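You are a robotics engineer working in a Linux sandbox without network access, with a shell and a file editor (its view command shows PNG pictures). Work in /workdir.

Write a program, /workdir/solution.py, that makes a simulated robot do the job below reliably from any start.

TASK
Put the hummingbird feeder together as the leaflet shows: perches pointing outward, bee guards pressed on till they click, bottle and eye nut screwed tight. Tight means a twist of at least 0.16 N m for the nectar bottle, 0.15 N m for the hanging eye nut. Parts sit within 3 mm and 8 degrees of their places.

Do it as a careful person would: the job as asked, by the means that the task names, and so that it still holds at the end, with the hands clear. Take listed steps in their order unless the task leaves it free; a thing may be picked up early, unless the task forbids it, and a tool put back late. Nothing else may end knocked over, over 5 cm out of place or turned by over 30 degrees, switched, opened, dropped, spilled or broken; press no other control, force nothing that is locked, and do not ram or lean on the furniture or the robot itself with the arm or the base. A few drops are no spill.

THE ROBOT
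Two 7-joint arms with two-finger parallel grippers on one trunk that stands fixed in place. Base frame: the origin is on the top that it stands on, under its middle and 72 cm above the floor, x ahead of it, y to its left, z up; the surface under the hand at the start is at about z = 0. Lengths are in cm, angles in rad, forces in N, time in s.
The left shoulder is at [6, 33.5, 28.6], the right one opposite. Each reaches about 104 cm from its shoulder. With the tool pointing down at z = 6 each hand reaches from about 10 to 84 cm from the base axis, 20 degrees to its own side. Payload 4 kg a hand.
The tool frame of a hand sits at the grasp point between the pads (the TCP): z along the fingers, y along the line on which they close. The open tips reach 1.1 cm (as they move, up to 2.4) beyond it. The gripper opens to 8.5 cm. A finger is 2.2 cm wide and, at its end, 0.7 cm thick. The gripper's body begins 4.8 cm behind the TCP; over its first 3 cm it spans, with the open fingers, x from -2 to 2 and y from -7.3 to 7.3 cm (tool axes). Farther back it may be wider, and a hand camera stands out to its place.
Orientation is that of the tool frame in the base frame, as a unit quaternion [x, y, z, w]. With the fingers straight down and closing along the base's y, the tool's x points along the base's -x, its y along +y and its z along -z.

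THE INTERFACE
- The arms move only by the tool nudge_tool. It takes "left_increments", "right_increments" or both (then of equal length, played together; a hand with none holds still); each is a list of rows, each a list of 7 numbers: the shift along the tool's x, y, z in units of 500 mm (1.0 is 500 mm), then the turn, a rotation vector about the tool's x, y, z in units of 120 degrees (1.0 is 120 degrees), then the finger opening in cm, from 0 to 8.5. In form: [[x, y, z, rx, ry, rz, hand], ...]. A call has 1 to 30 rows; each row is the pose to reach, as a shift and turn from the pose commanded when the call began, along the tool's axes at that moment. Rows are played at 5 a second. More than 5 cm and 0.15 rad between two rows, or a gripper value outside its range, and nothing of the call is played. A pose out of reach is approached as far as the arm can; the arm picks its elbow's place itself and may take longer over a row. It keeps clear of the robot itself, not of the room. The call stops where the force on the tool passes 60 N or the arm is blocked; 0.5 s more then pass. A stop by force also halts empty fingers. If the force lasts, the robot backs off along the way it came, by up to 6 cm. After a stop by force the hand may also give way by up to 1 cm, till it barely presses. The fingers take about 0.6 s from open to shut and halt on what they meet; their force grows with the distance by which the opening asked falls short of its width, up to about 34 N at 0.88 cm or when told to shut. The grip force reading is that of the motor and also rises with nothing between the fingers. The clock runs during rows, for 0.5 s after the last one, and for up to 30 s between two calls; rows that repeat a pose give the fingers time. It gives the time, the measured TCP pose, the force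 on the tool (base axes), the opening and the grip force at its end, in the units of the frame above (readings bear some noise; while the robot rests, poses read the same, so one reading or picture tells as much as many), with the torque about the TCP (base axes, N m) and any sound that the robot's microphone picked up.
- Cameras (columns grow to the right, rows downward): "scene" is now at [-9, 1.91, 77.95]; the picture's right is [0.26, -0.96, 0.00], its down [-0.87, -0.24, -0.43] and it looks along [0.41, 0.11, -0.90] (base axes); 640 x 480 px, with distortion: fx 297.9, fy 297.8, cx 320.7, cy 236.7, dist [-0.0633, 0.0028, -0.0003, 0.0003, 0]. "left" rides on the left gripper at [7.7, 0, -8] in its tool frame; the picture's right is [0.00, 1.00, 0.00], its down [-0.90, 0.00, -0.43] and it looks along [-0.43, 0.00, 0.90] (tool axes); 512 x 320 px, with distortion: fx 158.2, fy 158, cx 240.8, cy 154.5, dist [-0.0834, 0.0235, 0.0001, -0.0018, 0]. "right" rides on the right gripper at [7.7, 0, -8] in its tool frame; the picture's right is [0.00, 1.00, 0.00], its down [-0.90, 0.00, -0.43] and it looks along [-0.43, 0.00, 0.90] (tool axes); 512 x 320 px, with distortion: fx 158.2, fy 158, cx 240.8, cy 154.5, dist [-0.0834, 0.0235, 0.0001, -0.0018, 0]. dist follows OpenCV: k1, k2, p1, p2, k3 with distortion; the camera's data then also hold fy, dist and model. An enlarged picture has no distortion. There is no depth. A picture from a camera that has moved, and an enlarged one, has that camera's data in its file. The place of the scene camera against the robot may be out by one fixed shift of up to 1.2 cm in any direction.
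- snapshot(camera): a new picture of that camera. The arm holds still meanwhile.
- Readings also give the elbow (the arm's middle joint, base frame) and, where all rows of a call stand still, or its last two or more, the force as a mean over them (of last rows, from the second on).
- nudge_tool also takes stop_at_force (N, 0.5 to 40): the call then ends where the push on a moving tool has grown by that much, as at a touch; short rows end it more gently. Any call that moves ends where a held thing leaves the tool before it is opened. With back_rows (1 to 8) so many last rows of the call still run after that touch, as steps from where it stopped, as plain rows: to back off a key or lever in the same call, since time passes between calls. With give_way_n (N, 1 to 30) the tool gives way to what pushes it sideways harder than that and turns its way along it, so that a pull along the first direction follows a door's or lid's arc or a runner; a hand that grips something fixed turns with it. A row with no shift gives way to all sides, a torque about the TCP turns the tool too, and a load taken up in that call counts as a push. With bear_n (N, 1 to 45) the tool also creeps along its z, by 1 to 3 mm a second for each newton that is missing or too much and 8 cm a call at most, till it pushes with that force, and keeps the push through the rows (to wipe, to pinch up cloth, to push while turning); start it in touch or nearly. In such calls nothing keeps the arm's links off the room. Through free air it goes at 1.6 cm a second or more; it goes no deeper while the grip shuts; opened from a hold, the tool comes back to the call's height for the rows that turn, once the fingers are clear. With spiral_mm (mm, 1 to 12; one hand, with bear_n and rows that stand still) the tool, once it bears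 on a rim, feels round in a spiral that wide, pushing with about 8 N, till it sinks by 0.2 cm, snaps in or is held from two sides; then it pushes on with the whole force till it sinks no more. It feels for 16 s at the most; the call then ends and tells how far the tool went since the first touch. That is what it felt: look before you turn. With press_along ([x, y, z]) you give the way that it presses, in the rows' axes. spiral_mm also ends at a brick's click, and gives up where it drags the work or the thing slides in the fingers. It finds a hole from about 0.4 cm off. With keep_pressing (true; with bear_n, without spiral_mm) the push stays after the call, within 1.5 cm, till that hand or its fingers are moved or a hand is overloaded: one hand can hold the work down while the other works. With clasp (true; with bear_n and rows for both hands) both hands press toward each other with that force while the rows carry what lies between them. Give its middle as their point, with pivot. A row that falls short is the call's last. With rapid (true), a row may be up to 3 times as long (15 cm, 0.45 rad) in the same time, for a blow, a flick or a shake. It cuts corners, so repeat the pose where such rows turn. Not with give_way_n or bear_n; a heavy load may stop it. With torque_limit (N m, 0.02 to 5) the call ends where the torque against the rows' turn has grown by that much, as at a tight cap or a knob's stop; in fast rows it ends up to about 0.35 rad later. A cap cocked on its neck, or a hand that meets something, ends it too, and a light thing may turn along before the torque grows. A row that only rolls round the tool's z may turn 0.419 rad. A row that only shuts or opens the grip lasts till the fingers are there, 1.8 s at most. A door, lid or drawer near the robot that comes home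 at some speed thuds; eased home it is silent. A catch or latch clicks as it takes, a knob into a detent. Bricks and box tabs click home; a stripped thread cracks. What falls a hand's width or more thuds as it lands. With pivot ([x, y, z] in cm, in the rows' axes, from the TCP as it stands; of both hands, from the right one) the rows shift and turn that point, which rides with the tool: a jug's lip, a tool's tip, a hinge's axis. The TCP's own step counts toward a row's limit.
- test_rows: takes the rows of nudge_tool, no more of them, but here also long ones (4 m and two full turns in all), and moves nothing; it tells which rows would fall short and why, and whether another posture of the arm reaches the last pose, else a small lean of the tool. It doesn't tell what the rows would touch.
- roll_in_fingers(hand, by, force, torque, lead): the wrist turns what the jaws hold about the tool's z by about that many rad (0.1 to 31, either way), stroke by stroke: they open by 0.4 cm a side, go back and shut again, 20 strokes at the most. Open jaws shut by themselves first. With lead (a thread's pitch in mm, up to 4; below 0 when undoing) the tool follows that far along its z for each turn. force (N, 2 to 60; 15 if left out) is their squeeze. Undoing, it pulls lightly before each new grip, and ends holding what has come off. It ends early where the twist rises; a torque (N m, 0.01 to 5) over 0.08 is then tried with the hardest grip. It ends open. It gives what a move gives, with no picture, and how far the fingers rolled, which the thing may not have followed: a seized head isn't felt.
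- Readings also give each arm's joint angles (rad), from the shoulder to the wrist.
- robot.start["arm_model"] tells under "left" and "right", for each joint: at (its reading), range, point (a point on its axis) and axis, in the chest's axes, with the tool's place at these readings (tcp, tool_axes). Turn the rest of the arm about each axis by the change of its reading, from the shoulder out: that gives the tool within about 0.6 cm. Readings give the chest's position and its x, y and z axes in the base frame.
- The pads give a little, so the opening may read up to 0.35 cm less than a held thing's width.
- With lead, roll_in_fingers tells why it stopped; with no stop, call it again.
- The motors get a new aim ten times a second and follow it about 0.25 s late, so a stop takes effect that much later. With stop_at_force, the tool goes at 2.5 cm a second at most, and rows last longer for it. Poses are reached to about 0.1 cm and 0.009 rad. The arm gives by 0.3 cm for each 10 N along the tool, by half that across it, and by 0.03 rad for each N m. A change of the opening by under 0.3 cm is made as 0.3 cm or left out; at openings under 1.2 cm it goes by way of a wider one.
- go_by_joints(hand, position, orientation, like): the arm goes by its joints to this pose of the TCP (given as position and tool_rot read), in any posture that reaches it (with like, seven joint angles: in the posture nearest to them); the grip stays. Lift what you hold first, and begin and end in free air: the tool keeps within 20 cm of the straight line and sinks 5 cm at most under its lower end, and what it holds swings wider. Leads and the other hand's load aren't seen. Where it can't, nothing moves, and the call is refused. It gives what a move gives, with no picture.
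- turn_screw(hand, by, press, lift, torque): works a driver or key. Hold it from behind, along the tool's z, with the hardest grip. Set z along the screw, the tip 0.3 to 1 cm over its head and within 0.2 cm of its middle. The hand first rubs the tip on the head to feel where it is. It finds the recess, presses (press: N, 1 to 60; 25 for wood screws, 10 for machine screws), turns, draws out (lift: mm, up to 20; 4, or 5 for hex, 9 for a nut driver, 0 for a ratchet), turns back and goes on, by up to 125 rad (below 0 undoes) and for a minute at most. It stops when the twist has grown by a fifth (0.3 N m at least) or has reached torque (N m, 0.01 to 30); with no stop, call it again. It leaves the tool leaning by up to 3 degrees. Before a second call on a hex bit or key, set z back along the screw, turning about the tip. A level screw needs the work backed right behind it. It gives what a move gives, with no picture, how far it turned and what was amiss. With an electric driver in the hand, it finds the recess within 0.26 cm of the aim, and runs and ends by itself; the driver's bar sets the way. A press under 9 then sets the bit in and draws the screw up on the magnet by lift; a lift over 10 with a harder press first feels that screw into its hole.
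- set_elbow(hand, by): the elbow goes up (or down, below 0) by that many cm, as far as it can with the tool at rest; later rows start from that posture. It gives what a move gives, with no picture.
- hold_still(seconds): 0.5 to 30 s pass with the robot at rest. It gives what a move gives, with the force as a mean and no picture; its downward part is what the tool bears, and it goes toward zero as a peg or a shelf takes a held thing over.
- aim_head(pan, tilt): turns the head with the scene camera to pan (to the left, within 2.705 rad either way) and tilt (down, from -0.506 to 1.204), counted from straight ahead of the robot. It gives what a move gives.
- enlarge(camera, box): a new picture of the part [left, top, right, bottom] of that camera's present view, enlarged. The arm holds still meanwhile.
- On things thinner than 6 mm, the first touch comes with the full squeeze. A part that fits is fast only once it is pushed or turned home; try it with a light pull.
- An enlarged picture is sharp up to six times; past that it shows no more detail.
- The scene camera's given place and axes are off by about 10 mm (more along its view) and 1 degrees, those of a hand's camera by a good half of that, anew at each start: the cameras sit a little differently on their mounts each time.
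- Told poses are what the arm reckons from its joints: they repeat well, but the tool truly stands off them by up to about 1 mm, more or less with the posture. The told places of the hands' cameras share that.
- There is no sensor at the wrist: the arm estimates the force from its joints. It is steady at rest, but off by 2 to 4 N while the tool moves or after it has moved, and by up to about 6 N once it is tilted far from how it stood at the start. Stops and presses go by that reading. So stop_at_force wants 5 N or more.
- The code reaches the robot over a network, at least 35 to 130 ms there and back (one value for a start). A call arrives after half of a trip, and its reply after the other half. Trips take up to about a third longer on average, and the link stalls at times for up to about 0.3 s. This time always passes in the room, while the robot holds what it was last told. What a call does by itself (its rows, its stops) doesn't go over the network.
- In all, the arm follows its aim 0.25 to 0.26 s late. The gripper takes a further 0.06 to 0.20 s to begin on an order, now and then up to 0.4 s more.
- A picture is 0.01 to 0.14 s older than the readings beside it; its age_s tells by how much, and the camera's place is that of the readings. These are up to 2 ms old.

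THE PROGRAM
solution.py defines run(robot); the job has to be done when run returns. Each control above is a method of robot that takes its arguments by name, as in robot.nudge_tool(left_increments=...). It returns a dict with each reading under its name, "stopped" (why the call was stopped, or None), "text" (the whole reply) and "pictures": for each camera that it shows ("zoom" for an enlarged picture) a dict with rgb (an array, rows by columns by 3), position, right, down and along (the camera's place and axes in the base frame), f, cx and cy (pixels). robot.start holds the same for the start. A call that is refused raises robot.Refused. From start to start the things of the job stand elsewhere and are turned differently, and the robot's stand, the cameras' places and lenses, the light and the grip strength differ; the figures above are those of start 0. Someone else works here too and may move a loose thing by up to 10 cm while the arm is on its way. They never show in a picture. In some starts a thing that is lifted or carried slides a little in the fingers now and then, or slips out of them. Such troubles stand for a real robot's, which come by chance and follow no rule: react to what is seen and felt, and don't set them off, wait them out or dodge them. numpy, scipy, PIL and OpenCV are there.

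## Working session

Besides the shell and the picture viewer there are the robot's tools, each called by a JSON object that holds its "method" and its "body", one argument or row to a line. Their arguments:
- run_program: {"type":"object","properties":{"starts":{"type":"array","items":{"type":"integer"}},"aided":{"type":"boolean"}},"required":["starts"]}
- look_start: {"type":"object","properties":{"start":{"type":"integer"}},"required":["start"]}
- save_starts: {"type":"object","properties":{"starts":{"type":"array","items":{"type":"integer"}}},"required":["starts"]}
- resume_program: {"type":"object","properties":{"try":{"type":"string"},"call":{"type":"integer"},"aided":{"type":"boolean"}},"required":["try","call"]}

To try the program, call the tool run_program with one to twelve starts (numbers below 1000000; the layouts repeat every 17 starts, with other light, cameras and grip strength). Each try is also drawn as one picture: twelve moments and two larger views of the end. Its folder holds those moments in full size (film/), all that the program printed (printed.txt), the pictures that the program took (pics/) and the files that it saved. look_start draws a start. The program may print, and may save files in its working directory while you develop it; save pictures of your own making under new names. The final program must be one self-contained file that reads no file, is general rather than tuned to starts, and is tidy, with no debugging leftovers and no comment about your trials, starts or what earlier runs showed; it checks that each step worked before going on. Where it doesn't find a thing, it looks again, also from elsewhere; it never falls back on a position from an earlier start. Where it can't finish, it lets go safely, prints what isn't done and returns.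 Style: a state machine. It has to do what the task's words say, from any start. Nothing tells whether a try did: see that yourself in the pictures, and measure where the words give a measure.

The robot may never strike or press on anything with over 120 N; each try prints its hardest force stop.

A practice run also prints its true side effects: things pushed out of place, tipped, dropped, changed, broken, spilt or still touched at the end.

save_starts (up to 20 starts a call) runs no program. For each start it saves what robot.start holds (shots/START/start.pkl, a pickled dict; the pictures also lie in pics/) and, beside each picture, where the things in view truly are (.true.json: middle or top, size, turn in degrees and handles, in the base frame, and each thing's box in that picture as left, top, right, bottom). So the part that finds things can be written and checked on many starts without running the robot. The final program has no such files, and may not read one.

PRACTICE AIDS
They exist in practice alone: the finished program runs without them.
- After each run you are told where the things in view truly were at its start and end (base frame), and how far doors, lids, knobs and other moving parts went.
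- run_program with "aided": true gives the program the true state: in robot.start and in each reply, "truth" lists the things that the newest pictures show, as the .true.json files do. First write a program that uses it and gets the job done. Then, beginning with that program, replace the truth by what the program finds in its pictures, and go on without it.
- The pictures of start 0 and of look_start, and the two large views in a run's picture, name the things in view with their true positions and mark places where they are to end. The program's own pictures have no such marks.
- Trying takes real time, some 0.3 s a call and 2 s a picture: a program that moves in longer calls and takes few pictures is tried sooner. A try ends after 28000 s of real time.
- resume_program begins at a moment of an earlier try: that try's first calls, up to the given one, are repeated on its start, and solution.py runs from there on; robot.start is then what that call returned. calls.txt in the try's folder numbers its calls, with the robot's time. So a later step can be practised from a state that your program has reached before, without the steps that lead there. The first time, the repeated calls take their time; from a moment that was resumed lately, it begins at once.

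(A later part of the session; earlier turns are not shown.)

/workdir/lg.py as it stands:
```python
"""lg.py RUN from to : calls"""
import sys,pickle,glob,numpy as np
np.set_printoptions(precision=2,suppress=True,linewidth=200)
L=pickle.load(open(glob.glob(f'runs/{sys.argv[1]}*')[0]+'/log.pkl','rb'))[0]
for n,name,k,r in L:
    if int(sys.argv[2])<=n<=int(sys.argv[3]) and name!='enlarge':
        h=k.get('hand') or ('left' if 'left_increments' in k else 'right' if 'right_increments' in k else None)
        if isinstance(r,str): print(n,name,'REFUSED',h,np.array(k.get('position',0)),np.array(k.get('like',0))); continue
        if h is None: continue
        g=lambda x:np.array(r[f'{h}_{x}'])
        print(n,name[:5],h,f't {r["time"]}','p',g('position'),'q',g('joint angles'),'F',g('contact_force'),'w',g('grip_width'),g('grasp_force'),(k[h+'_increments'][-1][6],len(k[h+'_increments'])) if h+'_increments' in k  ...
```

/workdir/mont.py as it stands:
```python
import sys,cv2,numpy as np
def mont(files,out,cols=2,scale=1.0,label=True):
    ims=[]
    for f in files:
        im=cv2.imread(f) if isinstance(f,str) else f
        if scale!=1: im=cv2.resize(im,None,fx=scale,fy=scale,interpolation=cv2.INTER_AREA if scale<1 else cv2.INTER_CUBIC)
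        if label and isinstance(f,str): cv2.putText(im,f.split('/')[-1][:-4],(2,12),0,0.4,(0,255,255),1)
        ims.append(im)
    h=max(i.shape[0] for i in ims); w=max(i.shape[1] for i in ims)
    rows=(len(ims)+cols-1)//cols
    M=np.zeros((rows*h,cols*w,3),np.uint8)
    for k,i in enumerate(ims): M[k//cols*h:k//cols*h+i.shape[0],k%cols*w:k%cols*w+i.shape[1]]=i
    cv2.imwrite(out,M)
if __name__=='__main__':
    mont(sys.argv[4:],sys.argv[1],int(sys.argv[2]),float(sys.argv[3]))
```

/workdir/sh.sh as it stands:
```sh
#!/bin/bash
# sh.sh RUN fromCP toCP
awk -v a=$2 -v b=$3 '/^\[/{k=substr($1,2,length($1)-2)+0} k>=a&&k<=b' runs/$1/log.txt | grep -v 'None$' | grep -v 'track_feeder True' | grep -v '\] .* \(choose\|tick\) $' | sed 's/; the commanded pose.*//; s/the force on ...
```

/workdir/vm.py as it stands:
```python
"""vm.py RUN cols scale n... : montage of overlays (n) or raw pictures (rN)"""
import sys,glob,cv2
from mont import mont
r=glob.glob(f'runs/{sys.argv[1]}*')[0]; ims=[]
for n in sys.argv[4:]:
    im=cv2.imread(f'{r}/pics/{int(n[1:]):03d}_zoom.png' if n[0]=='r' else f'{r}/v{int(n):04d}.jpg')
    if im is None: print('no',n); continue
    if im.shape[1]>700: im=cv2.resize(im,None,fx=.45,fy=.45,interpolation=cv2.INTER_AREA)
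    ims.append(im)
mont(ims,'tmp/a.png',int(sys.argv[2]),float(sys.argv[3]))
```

View /workdir/runs/015_start57/film.png

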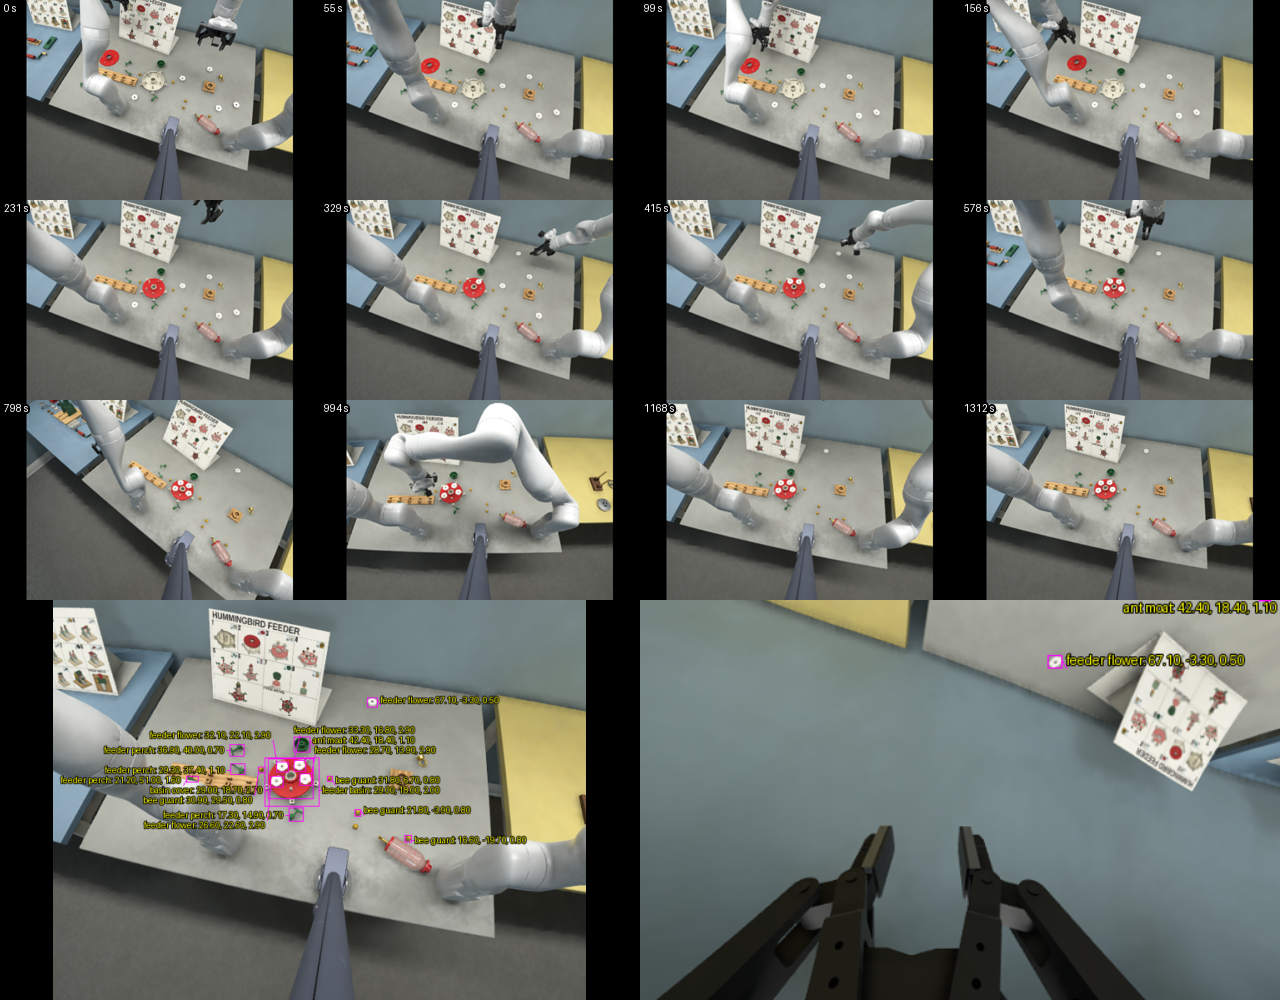

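```bash
cd /workdir && python lg.py 015_start57 150 172 | cut -c1-190; ./sh.sh 015_start57 0 16; cat src/d_kin.py | sed -n 1,176p
```

```text
150 go_by right t 300.5 p [ 29.84 -33.66   7.55] q [ 0.02  0.42 -0.02  2.33  0.1   0.56 -2.95] F [-1.1 -0.4 -1. ] w 5.4 0.0  
153 nudge right t 302.7 p [ 29.44 -33.76   5.05] q [ 0.05  0.48  0.04  2.38  0.07  0.43 -2.9 ] F [-0.2 -0.9 -0.4] w 5.4 0.1 (5.4, 2) 
154 nudge right t 305.1 p [ 29.13 -33.97   2.63] q [ 0.13  0.56  0.15  2.41 -0.09  0.32 -2.75] F [ 0.6 -1.2 -1.5] w 5.4 0.0 (5.4, 9) 
155 nudge right t 306.3 p [ 29.13 -33.98   2.62] q [ 0.14  0.56  0.15  2.41 -0.09  0.32 -2.74] F [ 0.1 -0.7 -0.8] w 3.33 43.7 (0.0, 1) 
156 nudge right t 307.7 p [ 29.14 -33.97   8.65] q [ 0.2   0.36  0.23  2.37 -0.04  0.57 -2.77] F [ 0.1  0.  -0.9] w 3.33 43.8 (0.0, 4) 
157 go_by right t 309.6 p [ 29.16 -33.93  15.68] q [ 0.25  0.17  0.27  2.26  0.01  0.86 -2.83] F [-0.5 -0.9 -0.2] w 3.33 44.1  
158 go_by right t 312.6 p [ 59.23 -30.45  21.67] q [ 0.59  0.35  0.46  2.02  0.58  0.27 -2.27] F [ 1.1  0.8 -1.9] w 3.33 43.8  
158 go_by_joints REFUSED right [68.5  -0.54 30.  ] [ 0.89  0.53  0.62  1.77  1.16 -0.31 -1.73]
159 nudge right t 316.8 p [68.94 -3.34 29.72] q [ 0.83  0.5   0.54  1.79  1.08 -0.23 -1.72] F [ 0.2  2.4 -0.3] w 0.0 35.9 (0.0, 20) stopped in row 19 (right hand)
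160 nudge right t 318.2 p [68.95 -3.38 29.73] q [ 0.82  0.5   0.54  1.79  1.07 -0.23 -1.72] F [ 1.1  1.6 -0.6] w 4.28 0.0 (4.3, 1) 
161 nudge right t 320.4 p [68.9  -3.35 33.72] q [ 0.7   0.42  0.35  1.72  1.69 -0.12 -2.27] F [-0.2  1.9 -0.8] w 4.28 0.1 (4.3, 3) 
162 go_by right t 323.1 p [61.05 -8.19 12.19] q [ 0.39  0.61  0.01  1.9   1.88 -0.09 -1.76] F [1.1 1.  1. ] w 4.28 0.0  
165 go_by right t 327.2 p [ 61.66 -12.3   11.69] q [ 0.1   0.69 -0.03  1.75  2.12 -0.55 -1.36] F [-0.4  1.8 -1.3] w 4.28 0.0  
169 go_by right t 333.6 p [74.01 -3.05 15.66] q [ 0.51  0.78  0.03  1.55  1.44  0.18 -1.62] F [-0.6  2.  -0.2] w 4.28 0.1  
170 go_by right t 336.7 p [57.64  2.41 11.69] q [ 0.9   0.86  0.02  1.35  0.74  0.95 -1.85] F [ 0.5  0.9 -1.4] w 4.28 0.0  
[0] #0 t=0 cpu=2 survey 
[1] #12 t=6 cpu=15 calibrate 
[2] #50 t=109 cpu=39 take_stock 
[4] #50 t=109 cpu=47 look cover [37.69 55.47 -0.08] tilt 0 s 0.76
[5] #53 t=121 cpu=49 make_plan cover [37.75 55.48 -0.05] tilt 0 s 0.90
[6] #53 t=121 cpu=49 look flower [29.47 55.45 -0.  ] tilt 0 s 0.61
[8] #56 t=126 cpu=51 look cover [37.75 55.48 -0.05] tilt 0 s 0.90
[9] #59 t=132 cpu=53 make_plan cover [37.77 55.54 -0.02] tilt 0 s 0.86
   transfer left seat 0 0 5.28 lean 0>0 w 4.6 open 6.4 6.4 to [28.47 19.26  1.99] tilt 0
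[10] #59 t=132 cpu=58 pick 
   63 track True [-0.04  0.01  0.03 -0.04  0.19  0.04] z -0.03 s 0.87
[11] #67 t=149 cpu=58 carry 
   69 go_by_joints stopped (left hand): the held thing left the tool
TROUBLE the left arm was stopped on its way: stopped (left hand): the held thing left the tool
[12] #69 t=152 cpu=59 recover 
[14] #74 t=159 cpu=60 look cover [41.62 51.72 -0.03] tilt 0 s 0.89
[15] #77 t=162 cpu=62 make_plan cover [41.6  51.71 -0.04] tilt 0 s 0.88
   transfer left seat 0 0 0.94 lean 0>0 w 4.6 open 6.4 6.4 to [28.47 19.26  1.99] tilt 0
[16] #77 t=162 cpu=63 pick 
   81 track False [0. 0. 0. 0. 0. 0.] z -0.05 s 0.88

# ---------------------------------------------------------------- kinematics

class Chain:
    """Forward and inverse kinematics of one arm, for many postures at once."""

    def __init__(self, model, chest):
        self.point = carry(chest, model["point"])
        self.axis = unit(np.array(model["axis"]) @ chest[:3, :3].T)
        axes = Rotation.from_matrix(np.array(model["tool_axes"]).T).as_matrix()
        self.tool = chest @ frame(axes, model["tcp"])
        self.tool, self.point, self.axis = self.forward(-np.array(model["at"]))
        self.low, self.high = np.array(model["range"]).T
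        self.high[3] -= 0.07
        self.shoulder = self.point[1]
        self.upper, self.fore = np.diff(self.point[[1, 3, 5], 2])
        self.hand = self.tool[2, 3] - self.point[5, 2]
        self.sense = np.sign(self.axis.sum(axis=1))

    def forward(self, q):
        """Tool pose, joint points and joint axes."""
        q = np.asarray(q, float)
        rot = np.broadcast_to(np.eye(3), q.shape[:-1] + (3, 3))
        pos = np.zeros(q.shape[:-1] + (3,))
        points, axes = [], []
        for k in range(7):
            skew = cross(np.eye(3), self.axis[k])
            value = q[..., k, None, None]
            points.append(rot @ self.point[k] + pos)
            axes.append(rot @ self.axis[k])
            rot = rot @ (np.eye(3) + np.sin(value) * skew + (1 - np.cos(value)) * (skew @ skew))
            pos = points[-1] - rot @ self.point[k]
        tool = np.zeros(q.shape[:-1] + (4, 4))
        tool[..., :3, :3] = rot @ self.tool[:3, :3]
        tool[..., :3, 3] = rot @ self.tool[:3, 3] + pos
        tool[..., 3, 3] = 1
        return tool, np.stack(points, -2), np.stack(axes, -2)

    def settle(self, q, target, rounds=3):
        """Least-motion steps toward the target, as the arm takes them; also the miss."""
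        for last in [False] * rounds + [True]:
            tool, points, axes = self.forward(q)
            twist = 0.5 * sum(cross(tool[..., :3, k], target[..., :3, k]) for k in range(3))
            error = np.concatenate([(target[..., :3, 3] - tool[..., :3, 3]) / 100, twist], -1)
            if last:
                return q, 100 * norm(error[..., :3]) + 20 * norm(twist)
            jac = np.concatenate([cross(axes, tool[..., None, :3, 3] - points) / 100, axes], -1)
            square = np.swapaxes(jac, -1, -2) @ jac + 1e-5 * np.eye(6)
            q = q + np.clip((jac @ np.linalg.solve(square, error[..., None]))[..., 0], -0.4, 0.4)

    def slack(self, q):
        """How far the nearest joint is from its end."""
        return np.minimum(q - self.low, self.high - q).min(axis=-1)

    def within_reach(self, wrists):
        distance = norm(wrists - self.shoulder)
        return (distance > 25) & (distance < self.upper + self.fore - 0.15)

    def postures(self, targets, swivels=(0.0, 0.45, -0.45, 0.9, -0.9)):
        """Elbow-up postures that reach the targets: the target's index and the joint angles."""
        targets = np.asarray(targets)
        wrist = (targets[:, :3, 3] - self.hand * targets[:, :3, 2] - self.shoulder)[:, None]
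        cosine = (norm(wrist) ** 2 - self.upper ** 2 - self.fore ** 2) / (2 * self.upper * self.fore)
        q = np.zeros((len(targets), len(swivels), 7))
        q[..., 2] = swivels
        q[..., 3] = np.arccos(np.clip(cosine, -1, 0.995))
        out = self.fore * np.sin(q[..., 3])
        ahead, aside = out * np.cos(q[..., 2]), out * np.sin(q[..., 2])
        up = self.upper + self.fore * np.cos(q[..., 3])
        rise = np.clip(wrist[..., 2] / np.hypot(ahead, up), -1, 1)
        q[..., 1] = np.arccos(rise) - np.arctan2(ahead, up)
        reach = ahead * np.cos(q[..., 1]) + up * np.sin(q[..., 1])
        q[..., 0] = wrap(np.arctan2(wrist[..., 1], wrist[..., 0]) - np.arctan2(aside, reach))
        index = np.repeat(np.arange(len(targets)), len(swivels))
        near = cosine[index, 0] < 1.02
        q, index = q.reshape(-1, 7)[near], index[near]
        if not len(q):
            return index, q
        bare = self.forward(q * self.sense)[0][:, :3, :3] @ self.tool[:3, :3].T
        rest = np.swapaxes(bare, 1, 2) @ targets[index, :3, :3] @ self.tool[:3, :3].T
        q[:, 4] = np.arctan2(rest[:, 1, 2], rest[:, 0, 2])
        q[:, 5] = np.arccos(np.clip(rest[:, 2, 2], -1, 1))
        q[:, 6] = np.arctan2(rest[:, 2, 1], -rest[:, 2, 0])
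        flipped = wrap(q * [1, 1, 1, 1, 1, -1, 1] + [0, 0, 0, 0, PI, 0, PI])
        q, index = np.vstack([q, flipped]) * self.sense, np.tile(index, 2)
        natural = (self.slack(q) > -0.05) & (np.abs(q[:, 4]) < 2.3)
        q, index = q[natural], index[natural]
        q, miss = self.settle(q, targets[index], 4)
        good = (miss < 0.05) & (self.slack(q) > 0.04)
        return index[good], q[good]

    def follow(self, q, poses):
        """The postures that the arm passes along a list of poses, and whether it manages."""
        path, good = [], True
        for pose in poses:
            after, miss = self.settle(q, pose)
            good = good & (miss < 0.1) & (self.slack(after) > 0.03)
            good = good & (np.abs(after - q).max(axis=-1) < 0.45)
            q = after
            path.append(q)
        return np.array(path), good



# ---------------------------------------------------------------- the robot's body, as balls (x, y, z, radius)

OPEN = 8.5


def tip_reach(opening):
    """How far the finger tips stand beyond the tool point."""
    return np.sqrt(5.715 ** 2 - (opening / 2 - 0.55) ** 2) - 3.27


def beads(start, end, radius, count):
    return [(*point, radius) for point in np.linspace(start, end, count)]


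def finger_balls(opening):
    """Both fingers' last 4 cm, in the tool frame."""
    y, z = opening / 2, tip_reach(opening)
    one = [ball for back in (0.36, 0.9, 1.45) for ball in beads((-0.77, y + 0.36, z - back), (0.77, y + 0.36, z - back), 0.41, 4)]
    one += [(x, y + 0.65, z - back, 0.72) for x in (-0.55, 0.55) for back in (2.2, 3.0)]
    return np.vstack([one, np.multiply(one, (1, -1, 1, 1))])


@functools.lru_cache(None)
def hand_balls(opening):
    """The hand with its fingers and cameras, in the tool frame."""
    y, z, shut = opening / 2, tip_reach(opening), 1 - opening / OPEN
    knuckle, elbow = np.array([0, y + 2.4, z - 5.2]), np.array([0, 6.2 - 0.7 * shut, -8.7 + 2.3 * shut])
    one = [(x, y + 1.0, z - 4.2, 1.1) for x in (-0.95, 0.95)] + beads(knuckle, elbow, 1.45, 3)
    one += [(x, y / 2 + 1.1, z / 2 - 6.1, 1.4) for x in (-0.95, 0.95)] + [(0, 1.6, -8.9, 3.3)]
    one += [(-4.0, 1.0, -10.8, 2.2), (-4.0, 1.0, -13.8, 2.2), (5.9, 3.2, -15.8, 2.5)]
    middle = [(0, 0, -11.6, 4.6), (0, 0, -15.5, 4.6), (5.9, 0, -15.8, 2.5), (5.3, 0, -10.8, 1.6), (8.4, 0, -9.6, 2.5)]
    return np.vstack([finger_balls(opening), one, np.multiply(one, (1, -1, 1, 1)), middle])


@functools.lru_cache(None)
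def hand_screens(opening):
    """Solids that stand for the hand where its own camera sees it, in the tool frame."""
    y, z = opening / 2, tip_reach(opening)
    sideways = frame(np.column_stack([Y, Z, X]))
    links = [([(y + 0.75, z - 0.9), (y + 0.3, z - 0.9), (y + 0.3, z - 4.6), (y + 1.45, z - 4.6), (y + 1.4, z - 2.0)], 1.15),
             ([(y + 1.4, z - 3.5), (y, z - 3.8), (0.6 * y, -8), (7.4, -8), (y + 3.2, z - 4.7)], 1.2),
             ([(y + 1.4, z - 3.9), (y, z - 3.9), (0.6, -7.8), (2.1, -7.8)], 2.0)]
    meshes = [block((-1.13, 1.13), (y - 0.03, y + 0.75), (z - 3.8, z + 0.03))]
    meshes += [placed(sideways, prism(outline, -half, half)) for outline, half in links]
    meshes += [placed(turn(Z * PI), mesh) for mesh in meshes] + [block((-3.2, 3.2), (-2.5, 2.5), (-8, -6.2))]
    return [Solid(mesh, spacing=20) for mesh in meshes]


def moved_balls(poses, balls):
    centres = carry(poses, balls[:, :3])
    return np.concatenate([centres, np.broadcast_to(balls[:, 3:], (*centres.shape[:-1], 1))], -1)


def link_balls(points):
    """The upper arm, the forearm and the wrist, from the joint points."""
    shoulder, elbow, wrist, flange = (points[..., k, None, :] for k in (1, 3, 5, 6))
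    links = [(shoulder, elbow, np.linspace(0.2, 1, 7), 6.6), (elbow, wrist, np.linspace(0.2, 1, 6), 5.4),
             (wrist, flange, np.array([0.5, 1.0]), 4.6)]
    return np.concatenate([np.concatenate([start + (end - start) * shares[:, None],
                                           np.full((*points.shape[:-2], len(shares), 1), radius)], -1)
                           for start, end, shares, radius in links], -2)


def column_balls(chain):
    """An arm's fixed foot and its shoulder."""
    x, y, z = chain.shoulder
    return np.array(beads((x, y, 0), (x, y, 18), 4.85, 10) + beads((x - 3.5, y, 1), (x - 3.5, y, 7), 3.0, 3)
                    + [(x, y, z - 5, 5.8), (x, y, z + 1, 6.4)])


MAST = np.array([(0, 0, 0.5, 5.3), (0, 0, 3.5, 5.3), (0, 0, 7, 4.8), (-8, 0, 10, 4.0), (-12, 0, 78, 9.0)]
                + beads((-5, 0, 10.5), (4.8, 0, 10.5), 3.4, 5) + beads((0, 0, 12), (-16.5, 0, 76), 2.6, 24))
```

```bash
cd /workdir && python vm.py 015_start57 4 0.62 164 167 168 169 170 171 172 208 209 212 213 216
```

```text
no 169
no 170
no 171
no 208
no 212[ WARN:0@0.047] global loadsave.cpp:275 findDecoder imread_('runs/015_start57/v0169.jpg'): can't open/read file: check file path/integrity
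[ WARN:0@0.048] global loadsave.cpp:275 findDecoder imread_('runs/015_start57/v0170.jpg'): can't open/read file: check file path/integrity
[ WARN:0@0.048] global loadsave.cpp:275 findDecoder imread_('runs/015_start57/v0171.jpg'): can't open/read file: check file path/integrity
[ WARN:0@0.050] global loadsave.cpp:275 findDecoder imread_('runs/015_start57/v0208.jpg'): can't open/read file: check file path/integrity
[ WARN:0@0.052] global loadsave.cpp:275 findDecoder imread_('runs/015_start57/v0212.jpg'): can't open/read file: check file path/integrity
```

View /workdir/tmp/a.png

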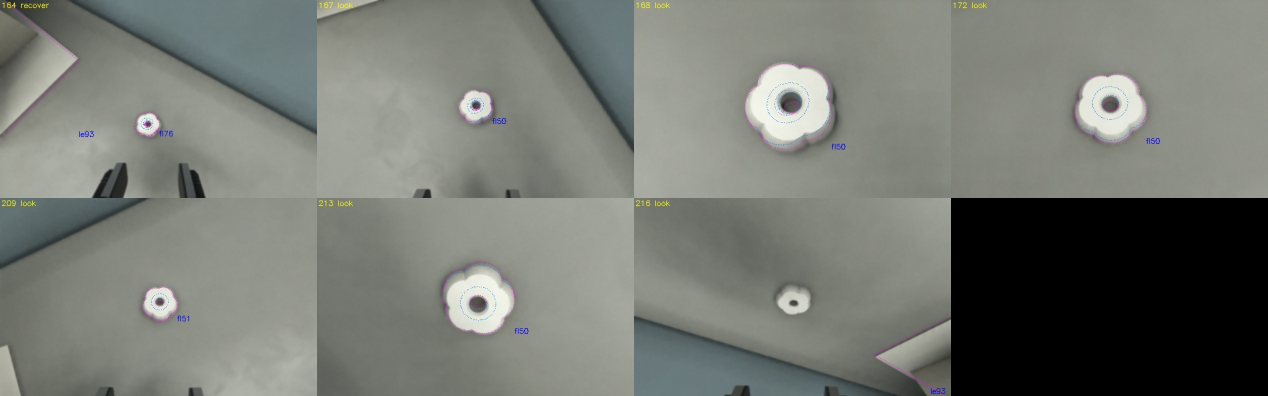

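```bash
cd /workdir && cat src/f_finding.py
```

```text
# ---------------------------------------------------------------- finding things

GOOD = 0.45


def stitch(tiles, size=(1920, 1440)):
    """One picture made of enlarged parts of the same view, the middle one in the middle of the list."""
    def lens(picture):
        return np.array([[picture["f"], 0, picture["cx"]], [0, picture["f"], picture["cy"]], [0, 0, 1]])

    whole = dict(tiles[len(tiles) // 2], cx=size[0] / 2, cy=size[1] / 2, rgb=np.zeros((*size[::-1], 3), np.uint8))
    for tile in tiles:
        mapping = lens(whole) @ told_pose(whole)[:3, :3].T @ told_pose(tile)[:3, :3] @ np.linalg.inv(lens(tile))
        part = cv2.warpPerspective(np.ascontiguousarray(tile["rgb"]), mapping, size, borderMode=cv2.BORDER_REPLICATE)
        filled = cv2.warpPerspective(np.ones(tile["rgb"].shape[:2], np.uint8), mapping, size) > 0
        shared = filled & whole["rgb"].any(axis=2)
        gain = np.median((whole["rgb"][shared] + 1.0) / (part[shared] + 1.0)) if shared.sum() > 500 else 1.0
        whole["rgb"][filled] = np.clip(part[filled] * gain, 1, 255)
    return whole


def polygon(corners, step):
    """Points along a closed line, and its directions there."""
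    corners = np.asarray(corners, float)
    sides = np.roll(corners, -1, axis=0) - corners
    counts = np.ceil(norm(sides) / step).astype(int)
    points = [corner + np.outer((np.arange(n) + 0.5) / n, side) for corner, side, n in zip(corners, sides, counts)]
    return np.vstack(points), np.repeat(unit(sides), counts, axis=0)


def circle(radius, height, count=40):
    return [(radius * np.cos(a), radius * np.sin(a), height) for a in np.arange(count) * 2 * PI / count]


def grid(middle, reach, step):
    """Points on the table about a middle."""
    steps = np.arange(-reach, reach + step / 2, step)
    return np.array([(middle[0] + x, middle[1] + y, 0.0) for x in steps for y in steps])


def vote(view, line, spots, yaws, shrink, apart=5.0, count=4):
    """The poses on the table at which a line of edges agrees best with the picture."""
    field = np.pad(view.field(shrink) * np.isinf(view.depth[::shrink, ::shrink, None]), ((1, 1), (1, 1), (0, 0)))
    scores = np.zeros((len(yaws), len(spots)))
    offsets = (spots @ view.pose[:3, :3]).astype(np.float32)
    for row, yaw in zip(scores, yaws):
        points = view.local(carry(turn(Z * yaw), line[0])).astype(np.float32)
        for point, way in zip(points, carry(turn(Z * yaw), line[1]) @ view.pose[:3, :3]):
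            local = offsets + point
            cells = np.clip(view.pixels(local) / shrink + 1.5, 0, np.array(field.shape[1::-1]) - 1).astype(int)
            nx, ny = local[:, 1] * way[2] - local[:, 2] * way[1], local[:, 2] * way[0] - local[:, 0] * way[2]
            fx, fy = field[cells[:, 1], cells[:, 0]].T
            row += (fx * (nx * nx - ny * ny) + fy * 2 * nx * ny) / (nx * nx + ny * ny + 1e-9)
    poses = []
    while len(poses) < count and scores.max() > 0:
        yaw, spot = np.unravel_index(scores.argmax(), scores.shape)
        poses.append(shift(spots[spot]) @ turn(Z * yaws[yaw]))
        scores[:, norm(spots - spots[spot]) < apart] = 0
    return poses


def reaches_for(view, thing, doubt):
    """Search widths in pixels for a fit that starts up to `doubt` cm off."""
    scale = view.scale(thing.middle)
    return np.geomspace(max(doubt * scale, 2.0), max(0.03 * scale, 1.2), 4 if doubt * scale > 4 else 3)


def best_spin(view, thing, others, reach=0.4):
    """Turns a thing about its own z axis, and slides it, to where its edges agree best."""
    start, tried = thing.pose, []
    count = int(np.clip(thing.kind.period * thing.solid.radius / 0.35, 5, 16))
    for spin in wrap(np.arange(count) * thing.kind.period / count, thing.kind.period):
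        thing.pose = start @ turn(Z * spin)
        tried.append((slide(view, thing, reach, others), thing.pose))
    thing.pose = max(tried, key=lambda pair: pair[0])[1]


def find_table(view):
    corners = np.array([(-1, -1, 0), (1, -1, 0), (1, 1, 0), (-1, 1, 0)]) * np.r_[TABLE_SIZE / 2, 0]
    spots = grid((25, 0), 60, 2.5)
    spots = spots[(norm(spots) < 62) & (spots[:, 0] > -10)]
    coarse = view.around(view.on_level(view.size / 2, 0), 999, 3)
    tones = np.dstack(hues(coarse.rgb))

    def tones_at(points):
        return sample(tones, coarse.project(points[coarse.open_to(points)])[None])[0]

    grey = np.median(tones_at(grid((25, 0), 20, 2)), axis=0)
    tables = [Thing(TABLE, pose, 3.0) for pose in vote(view, polygon(corners, 7), spots, np.arange(0, PI, 2 * DEG), 12, count=6)]
    for table in tables:
        fit([table.expect((3, 3, 0.02, 0.001, 0.001, 0.1))], [coarse], (6, 4, 3))
        border = tones_at(np.vstack([carry(table.pose, polygon(corners - inset * np.sign(corners), 2)[0]) for inset in (3, 6)]))
        table.score *= table.seen * np.mean((np.abs(border - grey) < (0.07, 0.07, 0.6)).all(axis=1)) ** 3
    return max(tables, key=lambda table: table.score, default=None)


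def on_table(table, points, margin=0.0):
    return (np.abs(carry(inverse(table.pose), points)[..., :2]) < TABLE_SIZE / 2 - margin).all(axis=-1)


def find_leaflet(view, table):
    sheet = carry(SHEET, [(0, -21.2, 0), (0, 21.2, 0), (0, 21.2, 30.3), (0, -21.2, 30.3)])
    spots = grid(table.middle, 76, 1.5)
    spots = spots[on_table(table, spots, 8)]
    coarse = view.around(table.middle, 999, 4)
    found = []
    for back in heading(table.pose) + np.array([PI / 2, -PI / 2]):
        for pose in vote(view, polygon(sheet, 4), spots, back + np.arange(-45, 46, 3) * DEG, 9, count=3):
            found.append(Thing(LEAFLET, pose, 3.0))
            fit([found[-1].expect((3, 3, 0.02, 0.001, 0.001, 0.2))], [coarse], (6, 4, 2))
    printed = np.maximum(coarse.stain("red"), coarse.stain("green"))
    found = [thing for thing in found if printed[coarse.silhouette(shapes([thing]))].sum() > 100]
    return max(found, key=lambda thing: thing.score * thing.seen, default=None)


def find_basin(view, spots, others=(), riders=()):
    """The basin, standing at one of the spots on the table; riders are (kind, pose in its frame) pairs."""
    rim = polygon(circle(7.2, 2.35) if riders else circle(6.82, 2.0), 2)
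    scale = view.scale(spots.mean(axis=0))
    found = []
    for pose in vote(view, rim, spots, [0.0], int(np.clip(0.5 * scale, 2, 14))):
        basin = Thing(BASIN, pose)
        near = view.around(basin.middle, 12, 14)
        best_spin(near, basin, [*others, *(Thing(kind, pose @ seat) for kind, seat in riders if not seat[:2, 3].any())], 0.8)
        tops = [Thing(kind, basin.pose @ seat) for kind, seat in riders[:1]]
        fit([basin.expect(FLAT)], [near], reaches_for(near, basin, 0.3), others, riders=tops)
        basin.score = np.mean([thing.score * min(2 * thing.seen, 1) for thing in (basin, *tops)])
        found.append(basin)
    return max(found, key=lambda thing: thing.score, default=None)


def sight_basin(view, basin):
    """The bare basin's pose as one view alone shows it, not far from where it was."""
    found, trials = find_basin(view, grid(basin.middle, 6, 0.4)), []
    if not found:
        raise Trouble("the basin is no longer where it was")
    for depth in (0, -1, 1):
        trials.append(Thing(BASIN, shift(depth * unit(found.middle - view.pose[:3, 3])) @ found.pose))
        fit([trials[-1].expect(FREE)], [view], (5, 3, 2, 1.2))
        if trials[-1].score > 0.7:
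            break
    return BASIN.twin_near(max(trials, key=lambda trial: trial.score).pose, basin.pose)


def calibrate_eye(eye, views, poses, basin):
    """Fits a camera's correction and the basin's pose to views and what each shows; tells whether they agree."""
    for attempt in range(4):
        basin.pose = align_eye(eye, views, [sight_basin(view, basin) for view in views] if attempt else poses, BASIN.solid)
        fit([basin.expect(FLAT)], views, (4, 2, 1.2), eyes=[eye])
        if basin.score > 0.68:
            break
    return basin.score > 0.55


def unexplained(view, colour, things):
    """The stain of a colour that none of the things accounts for, and the pixels that tell nothing."""
    rim = 1 + 0.2 * view.scale(view.on_level(view.size / 2, 0))
    painted = [(solid, thing.pose) for thing in things for paint, solid in thing.kind.paints if paint == colour]
    robot = np.isfinite(view.depth) | view.silhouette(view.screens, rim)
    taken = view.silhouette(painted, rim) | (robot & (colour == "white"))
    tall = [thing for thing in things if thing.kind not in (COVER, RACK, STAND, BASIN)]
    return view.stain(colour) * ~taken, taken | robot | view.silhouette(shapes(tall))


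def level_at(view, spot, others):
    """The height of the flat top that a view shows where it shows a spot."""
    levels = [(thing, thing.pose[2, 3] + DECKS[thing.kind]) for thing in others if thing.kind in DECKS]
    return max((level for thing, level in levels
                if thing.distance(view.on_level(view.project([spot]), level), 1.0)[0] < 0.3), default=0.0)


def shadows(view, kind, spot, reach, others):
    """Poses about a spot whose silhouettes cover most of the unexplained stain, the likeliest first."""
    size = kind.solid.radius
    near = view.around(spot, size + reach + 1, min(14 / size, 0.8 / kind.spacing))
    stain, blank = (cv2.resize(np.float32(image), tuple(near.size), interpolation=cv2.INTER_AREA)
                    for image in unexplained(view.around(spot, size + reach + 1, 16), kind.colour, others))
    worth = np.where(blank > 0.5, 1.2 * stain - 0.2, 2 * stain - 1 + 0.4 * (kind is MOAT))
    half, span = int(1.25 * size * near.scale(spot)) + 2, int(reach * near.scale(spot)) + 1
    corner = np.rint(near.project(spot)).astype(int) - half - span
    cells = np.stack(np.meshgrid(*[np.arange(2 * (half + span) + 1)] * 2), -1) + corner
    worth = cv2.remap(worth, np.float32(cells), None, cv2.INTER_NEAREST, borderValue=-0.1)
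    windows = np.lib.stride_tricks.sliding_window_view(worth, (2 * half + 1,) * 2).reshape((2 * span + 1) ** 2, -1)
    attitudes = shift(Z * level_at(view, spot, others) * (size < 4)) @ kind.attitudes
    middles, poses = carry(attitudes, [kind.solid.middle])[:, 0], attitudes.copy()
    poses[:, :3, 3] += near.on_level(near.project(spot), middles[:, 2:]) - middles
    lens = np.column_stack([near.focal * np.eye(3, 2), np.r_[near.centre - near.project(spot) + half + 0.5, 1]])
    cameras = np.float32(lens @ (inverse(near.pose) @ poses)[:, :3])
    cloud = np.float32(np.vstack([kind.solid.cloud.T, np.ones(len(kind.solid.cloud))]))
    stamps = np.zeros((len(poses), (2 * half + 1) ** 2), np.float32)
    for batch in np.array_split(np.arange(len(poses)), len(poses) // 100 + 1):
        rays = cameras[batch] @ cloud
        marks = np.clip(rays[:, :2] / np.maximum(rays[:, 2:], 1), 0, 2 * half).astype(np.int32)
        stamps[batch[:, None], marks[:, 1] * (2 * half + 1) + marks[:, 0]] = 1
    scores = stamps @ windows.T
    moves = np.column_stack(np.divmod(scores.argmax(axis=1), 2 * span + 1)[::-1]) - span
    places, scores = near.on_level(corner + half + span + moves, middles[:, 2:]), scores.max(axis=1)
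    likely = scores > np.maximum(0.6 * scores.max(), 0.1 * stamps.sum(axis=1))
    return [(shift(places[k] - middles[k]) @ attitudes[k], kind.ranks[k]) for k in np.argsort(-scores) if likely[k]]


def filled(view, thing, others):
    """How well a thing's silhouette and the stain of its colour agree."""
    near = view.around(thing.middle, thing.solid.radius + 1, 16)
    stain, blank = unexplained(near, thing.kind.colour, others)
    inside = near.silhouette([(thing.solid, thing.pose)])
    about = cv2.dilate(np.uint8(inside), np.ones((2 * int(0.5 * near.scale(thing.middle)) + 1,) * 2, np.uint8)) > 0
    telling = inside & (~blank | (stain > 0.5))
    return stain[telling].sum() / (max(telling.sum(), 0.6 * inside.sum()) + 0.5 * stain[about & ~inside].sum() + 4)


def rate(view, thing, others):
    """How well a fitted thing explains a view, from 0 to 1."""
    colour = filled(view, thing, others) if view.open_to(thing.middle) else 0.0
    return thing.score * min(1.0, colour / 0.7) * min(1.0, thing.seen / 0.4)


def neighbours(things, point, reach):
    return [thing for thing in things if norm(thing.middle - point) < reach + thing.solid.radius]


def varied(hints, kind, count):
    """The likeliest of the hints that differ from each other, beginning with the ways of lying at rest."""
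    long_axis = X if kind.period > PI else Z
    firsts = [hint for rank in (USUAL, RESTING) for hint in [hint for hint in hints if hint[1] == rank][:1]]
    chosen = []
    for pose, rank in firsts + hints[:300]:
        if len(chosen) < count and all(
                angle(pose[2, :3], other[2, :3]) + angle(pose[:3, :3] @ long_axis, other[:3, :3] @ long_axis) > 0.6
                for other, _ in chosen):
            chosen.append((pose, rank))
    return chosen


def readings(view, kind, spot, reach, others, guesses=(), tries=4):
    """Things of a kind, in different attitudes, that might explain a view about a spot; their scores tell how well."""
    size = kind.solid.radius
    others = neighbours(others, spot, size + reach + 8)
    hints = varied(shadows(view, kind, spot, reach, others), kind, tries)
    view = view.around(spot, size + reach + 1.5, 24 if size < 4 else 12)
    for pose, rank in hints[:1] + [(guess, LEANING) for guess in guesses] + hints[1:]:
        thing = Thing(kind, pose)
        if size < 4 and view.scale(spot) < 14:
            thing.score = filled(view, thing, others) - (0.07, 0.18, 0.24)[rank]
        else:
            if 0 < kind.period < PI / 2:
                best_spin(view, thing, others, 0.3 + 0.04 * size)
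            fit([thing.expect(FLAT if rank != LEANING and size > 4 else LOOSE)], [view],
                reaches_for(view, thing, 0.2 + 0.03 * size), others)
            thing = settled(view, thing, others)
            thing.score *= plausibility(thing)
        yield thing


def plausibility(thing):
    """Round parts are seldom found other than in their usual rest."""
    unusual = thing.kind.period < PI and abs(thing.pose[2, 2] - thing.kind.rests[0][2, 2]) > 0.15
    return 0.92 if unusual else 1.0


def recognise(view, kind, spot, reach, others, guesses=(), tries=4):
    """The thing of a kind that best explains a view about a spot."""
    found = []
    for thing in readings(view, kind, spot, reach, others, guesses, tries):
        found.append(thing)
        if thing.score > 0.65 and kind.period < PI:
            break
    return max(found, key=lambda thing: thing.score, default=None)


def cross_check(own, other, thing, others):
    """Refits a thing that was found in its own view to agree with another; its score tells how well it does."""
    toward = own.pose[:3, 3] - thing.middle
    poses = [shift(toward * lift / toward[2]) @ thing.pose for lift in sorted(np.arange(-1.5, 3.6, 0.3), key=abs)]
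    thing.pose = max(poses, key=lambda pose: filled(other, Thing(thing.kind, pose), others))
    views = [view.around(thing.middle, thing.solid.radius + 1, 24) for view in (own, other)]
    fit([thing.expect(LOOSE)], views, (8, 5, 3, 3), others)
    ratings = []
    for view in views:
        alone = Thing(thing.kind, thing.pose)
        fit([alone.expect((0.15, 0.15, 0.05, 0.02, 0.02, 0.03))], [view], (3, 2, 1.2), others)
        ratings.append(rate(view, alone, others))
    thing.score = np.mean(ratings) * plausibility(thing)
    return thing


def best_of_both(first, second, found, others):
    """The reading of a found thing that best explains two views of it."""
    checked = []
    for own, other, reach in ((first, second, 0.5), (second, first, 2.0)):
        things = list(readings(own, found.kind, found.middle, reach, others, [found.pose] * (own is first), 5))
        checked += [cross_check(own, other, thing, others) for thing in sorted(things, key=lambda thing: -thing.score)[:3]]
    return max(checked, key=lambda thing: thing.score)


def lies_flat(thing):
    """Whether a thing rests on the bare table."""
    pose, tip = thing.kind.at_rest(thing.pose)
    return tip < 0.12 and norm(pose[:3, 3] - thing.pose[:3, 3]) < 0.25


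def settled(view, thing, others):
    """The thing with its rating as score, laid flat on the table if that fits about as well."""
    thing.score = 0.9 * rate(view, thing, others)
    pose, tip = thing.kind.at_rest(thing.pose)
    if tip < 0.35:
        flat, eye = Thing(thing.kind, pose), view.pose[:3, 3]
        flat.pose = shift(eye + (thing.middle - eye) * (flat.middle - eye)[2] / (thing.middle - eye)[2] - flat.middle) @ pose
        give = 0.003 if abs(pose[2, 2]) > 0.99 else 0.04
        fit([flat.expect((1, 1, 0.08, give, give, 1))], [view], reaches_for(view, flat, 0.12)[-2:], others)
        flat.score = rate(view, flat, others)
        if flat.score > thing.score:
            return flat
    return thing


def discover(view, kind, things, table):
    """New things of a kind in a view, and the spots of stain that stay unexplained."""
    middle = view.on_level(view.size / 2, 0)
    small = view.around(middle, 999, 2.5)
    stain = unexplained(view.around(middle, 999, 8), kind.colour, things)[0]
    ground = small.on_level(np.stack(np.meshgrid(*map(np.arange, small.size)), -1), 0.8)
    stain = cv2.resize(stain, tuple(small.size), interpolation=cv2.INTER_AREA) * on_table(table, ground, 1.0)
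    size = kind.solid.radius
    found, odd = [], []
    for _ in range(2 * kind.count + 2):
        density = cv2.GaussianBlur(stain, (0, 0), min(0.5 * size, 2.0) * small.scale(middle))
        row, column = np.unravel_index(density.argmax(), density.shape)
        if density[row, column] < (0.09 if kind in (PERCH, NUT) else 0.16):
            break
        spot = ground[row, column]
        thing = recognise(view, kind, spot, 0.8 * size + 0.3, [*things, *found], tries=3)
        if thing is not None and thing.score > GOOD and not clashes(thing, [*things, *found]):
            found.append(thing)
            stain[small.silhouette(shapes([thing]), 1) | (norm(ground - spot) < 0.4)] = 0
        else:
            odd.append(spot)
            stain[norm(ground - spot) < max(size, 2.0)] = 0
    return found, odd


def clashes(thing, others):
    """Whether much of a thing would lie in the same place as another."""
    return any(np.mean(other.distance(thing.cloud[::7], 0.3) < 0.2) > 0.45 for other in neighbours(others, thing.middle, 0))
```

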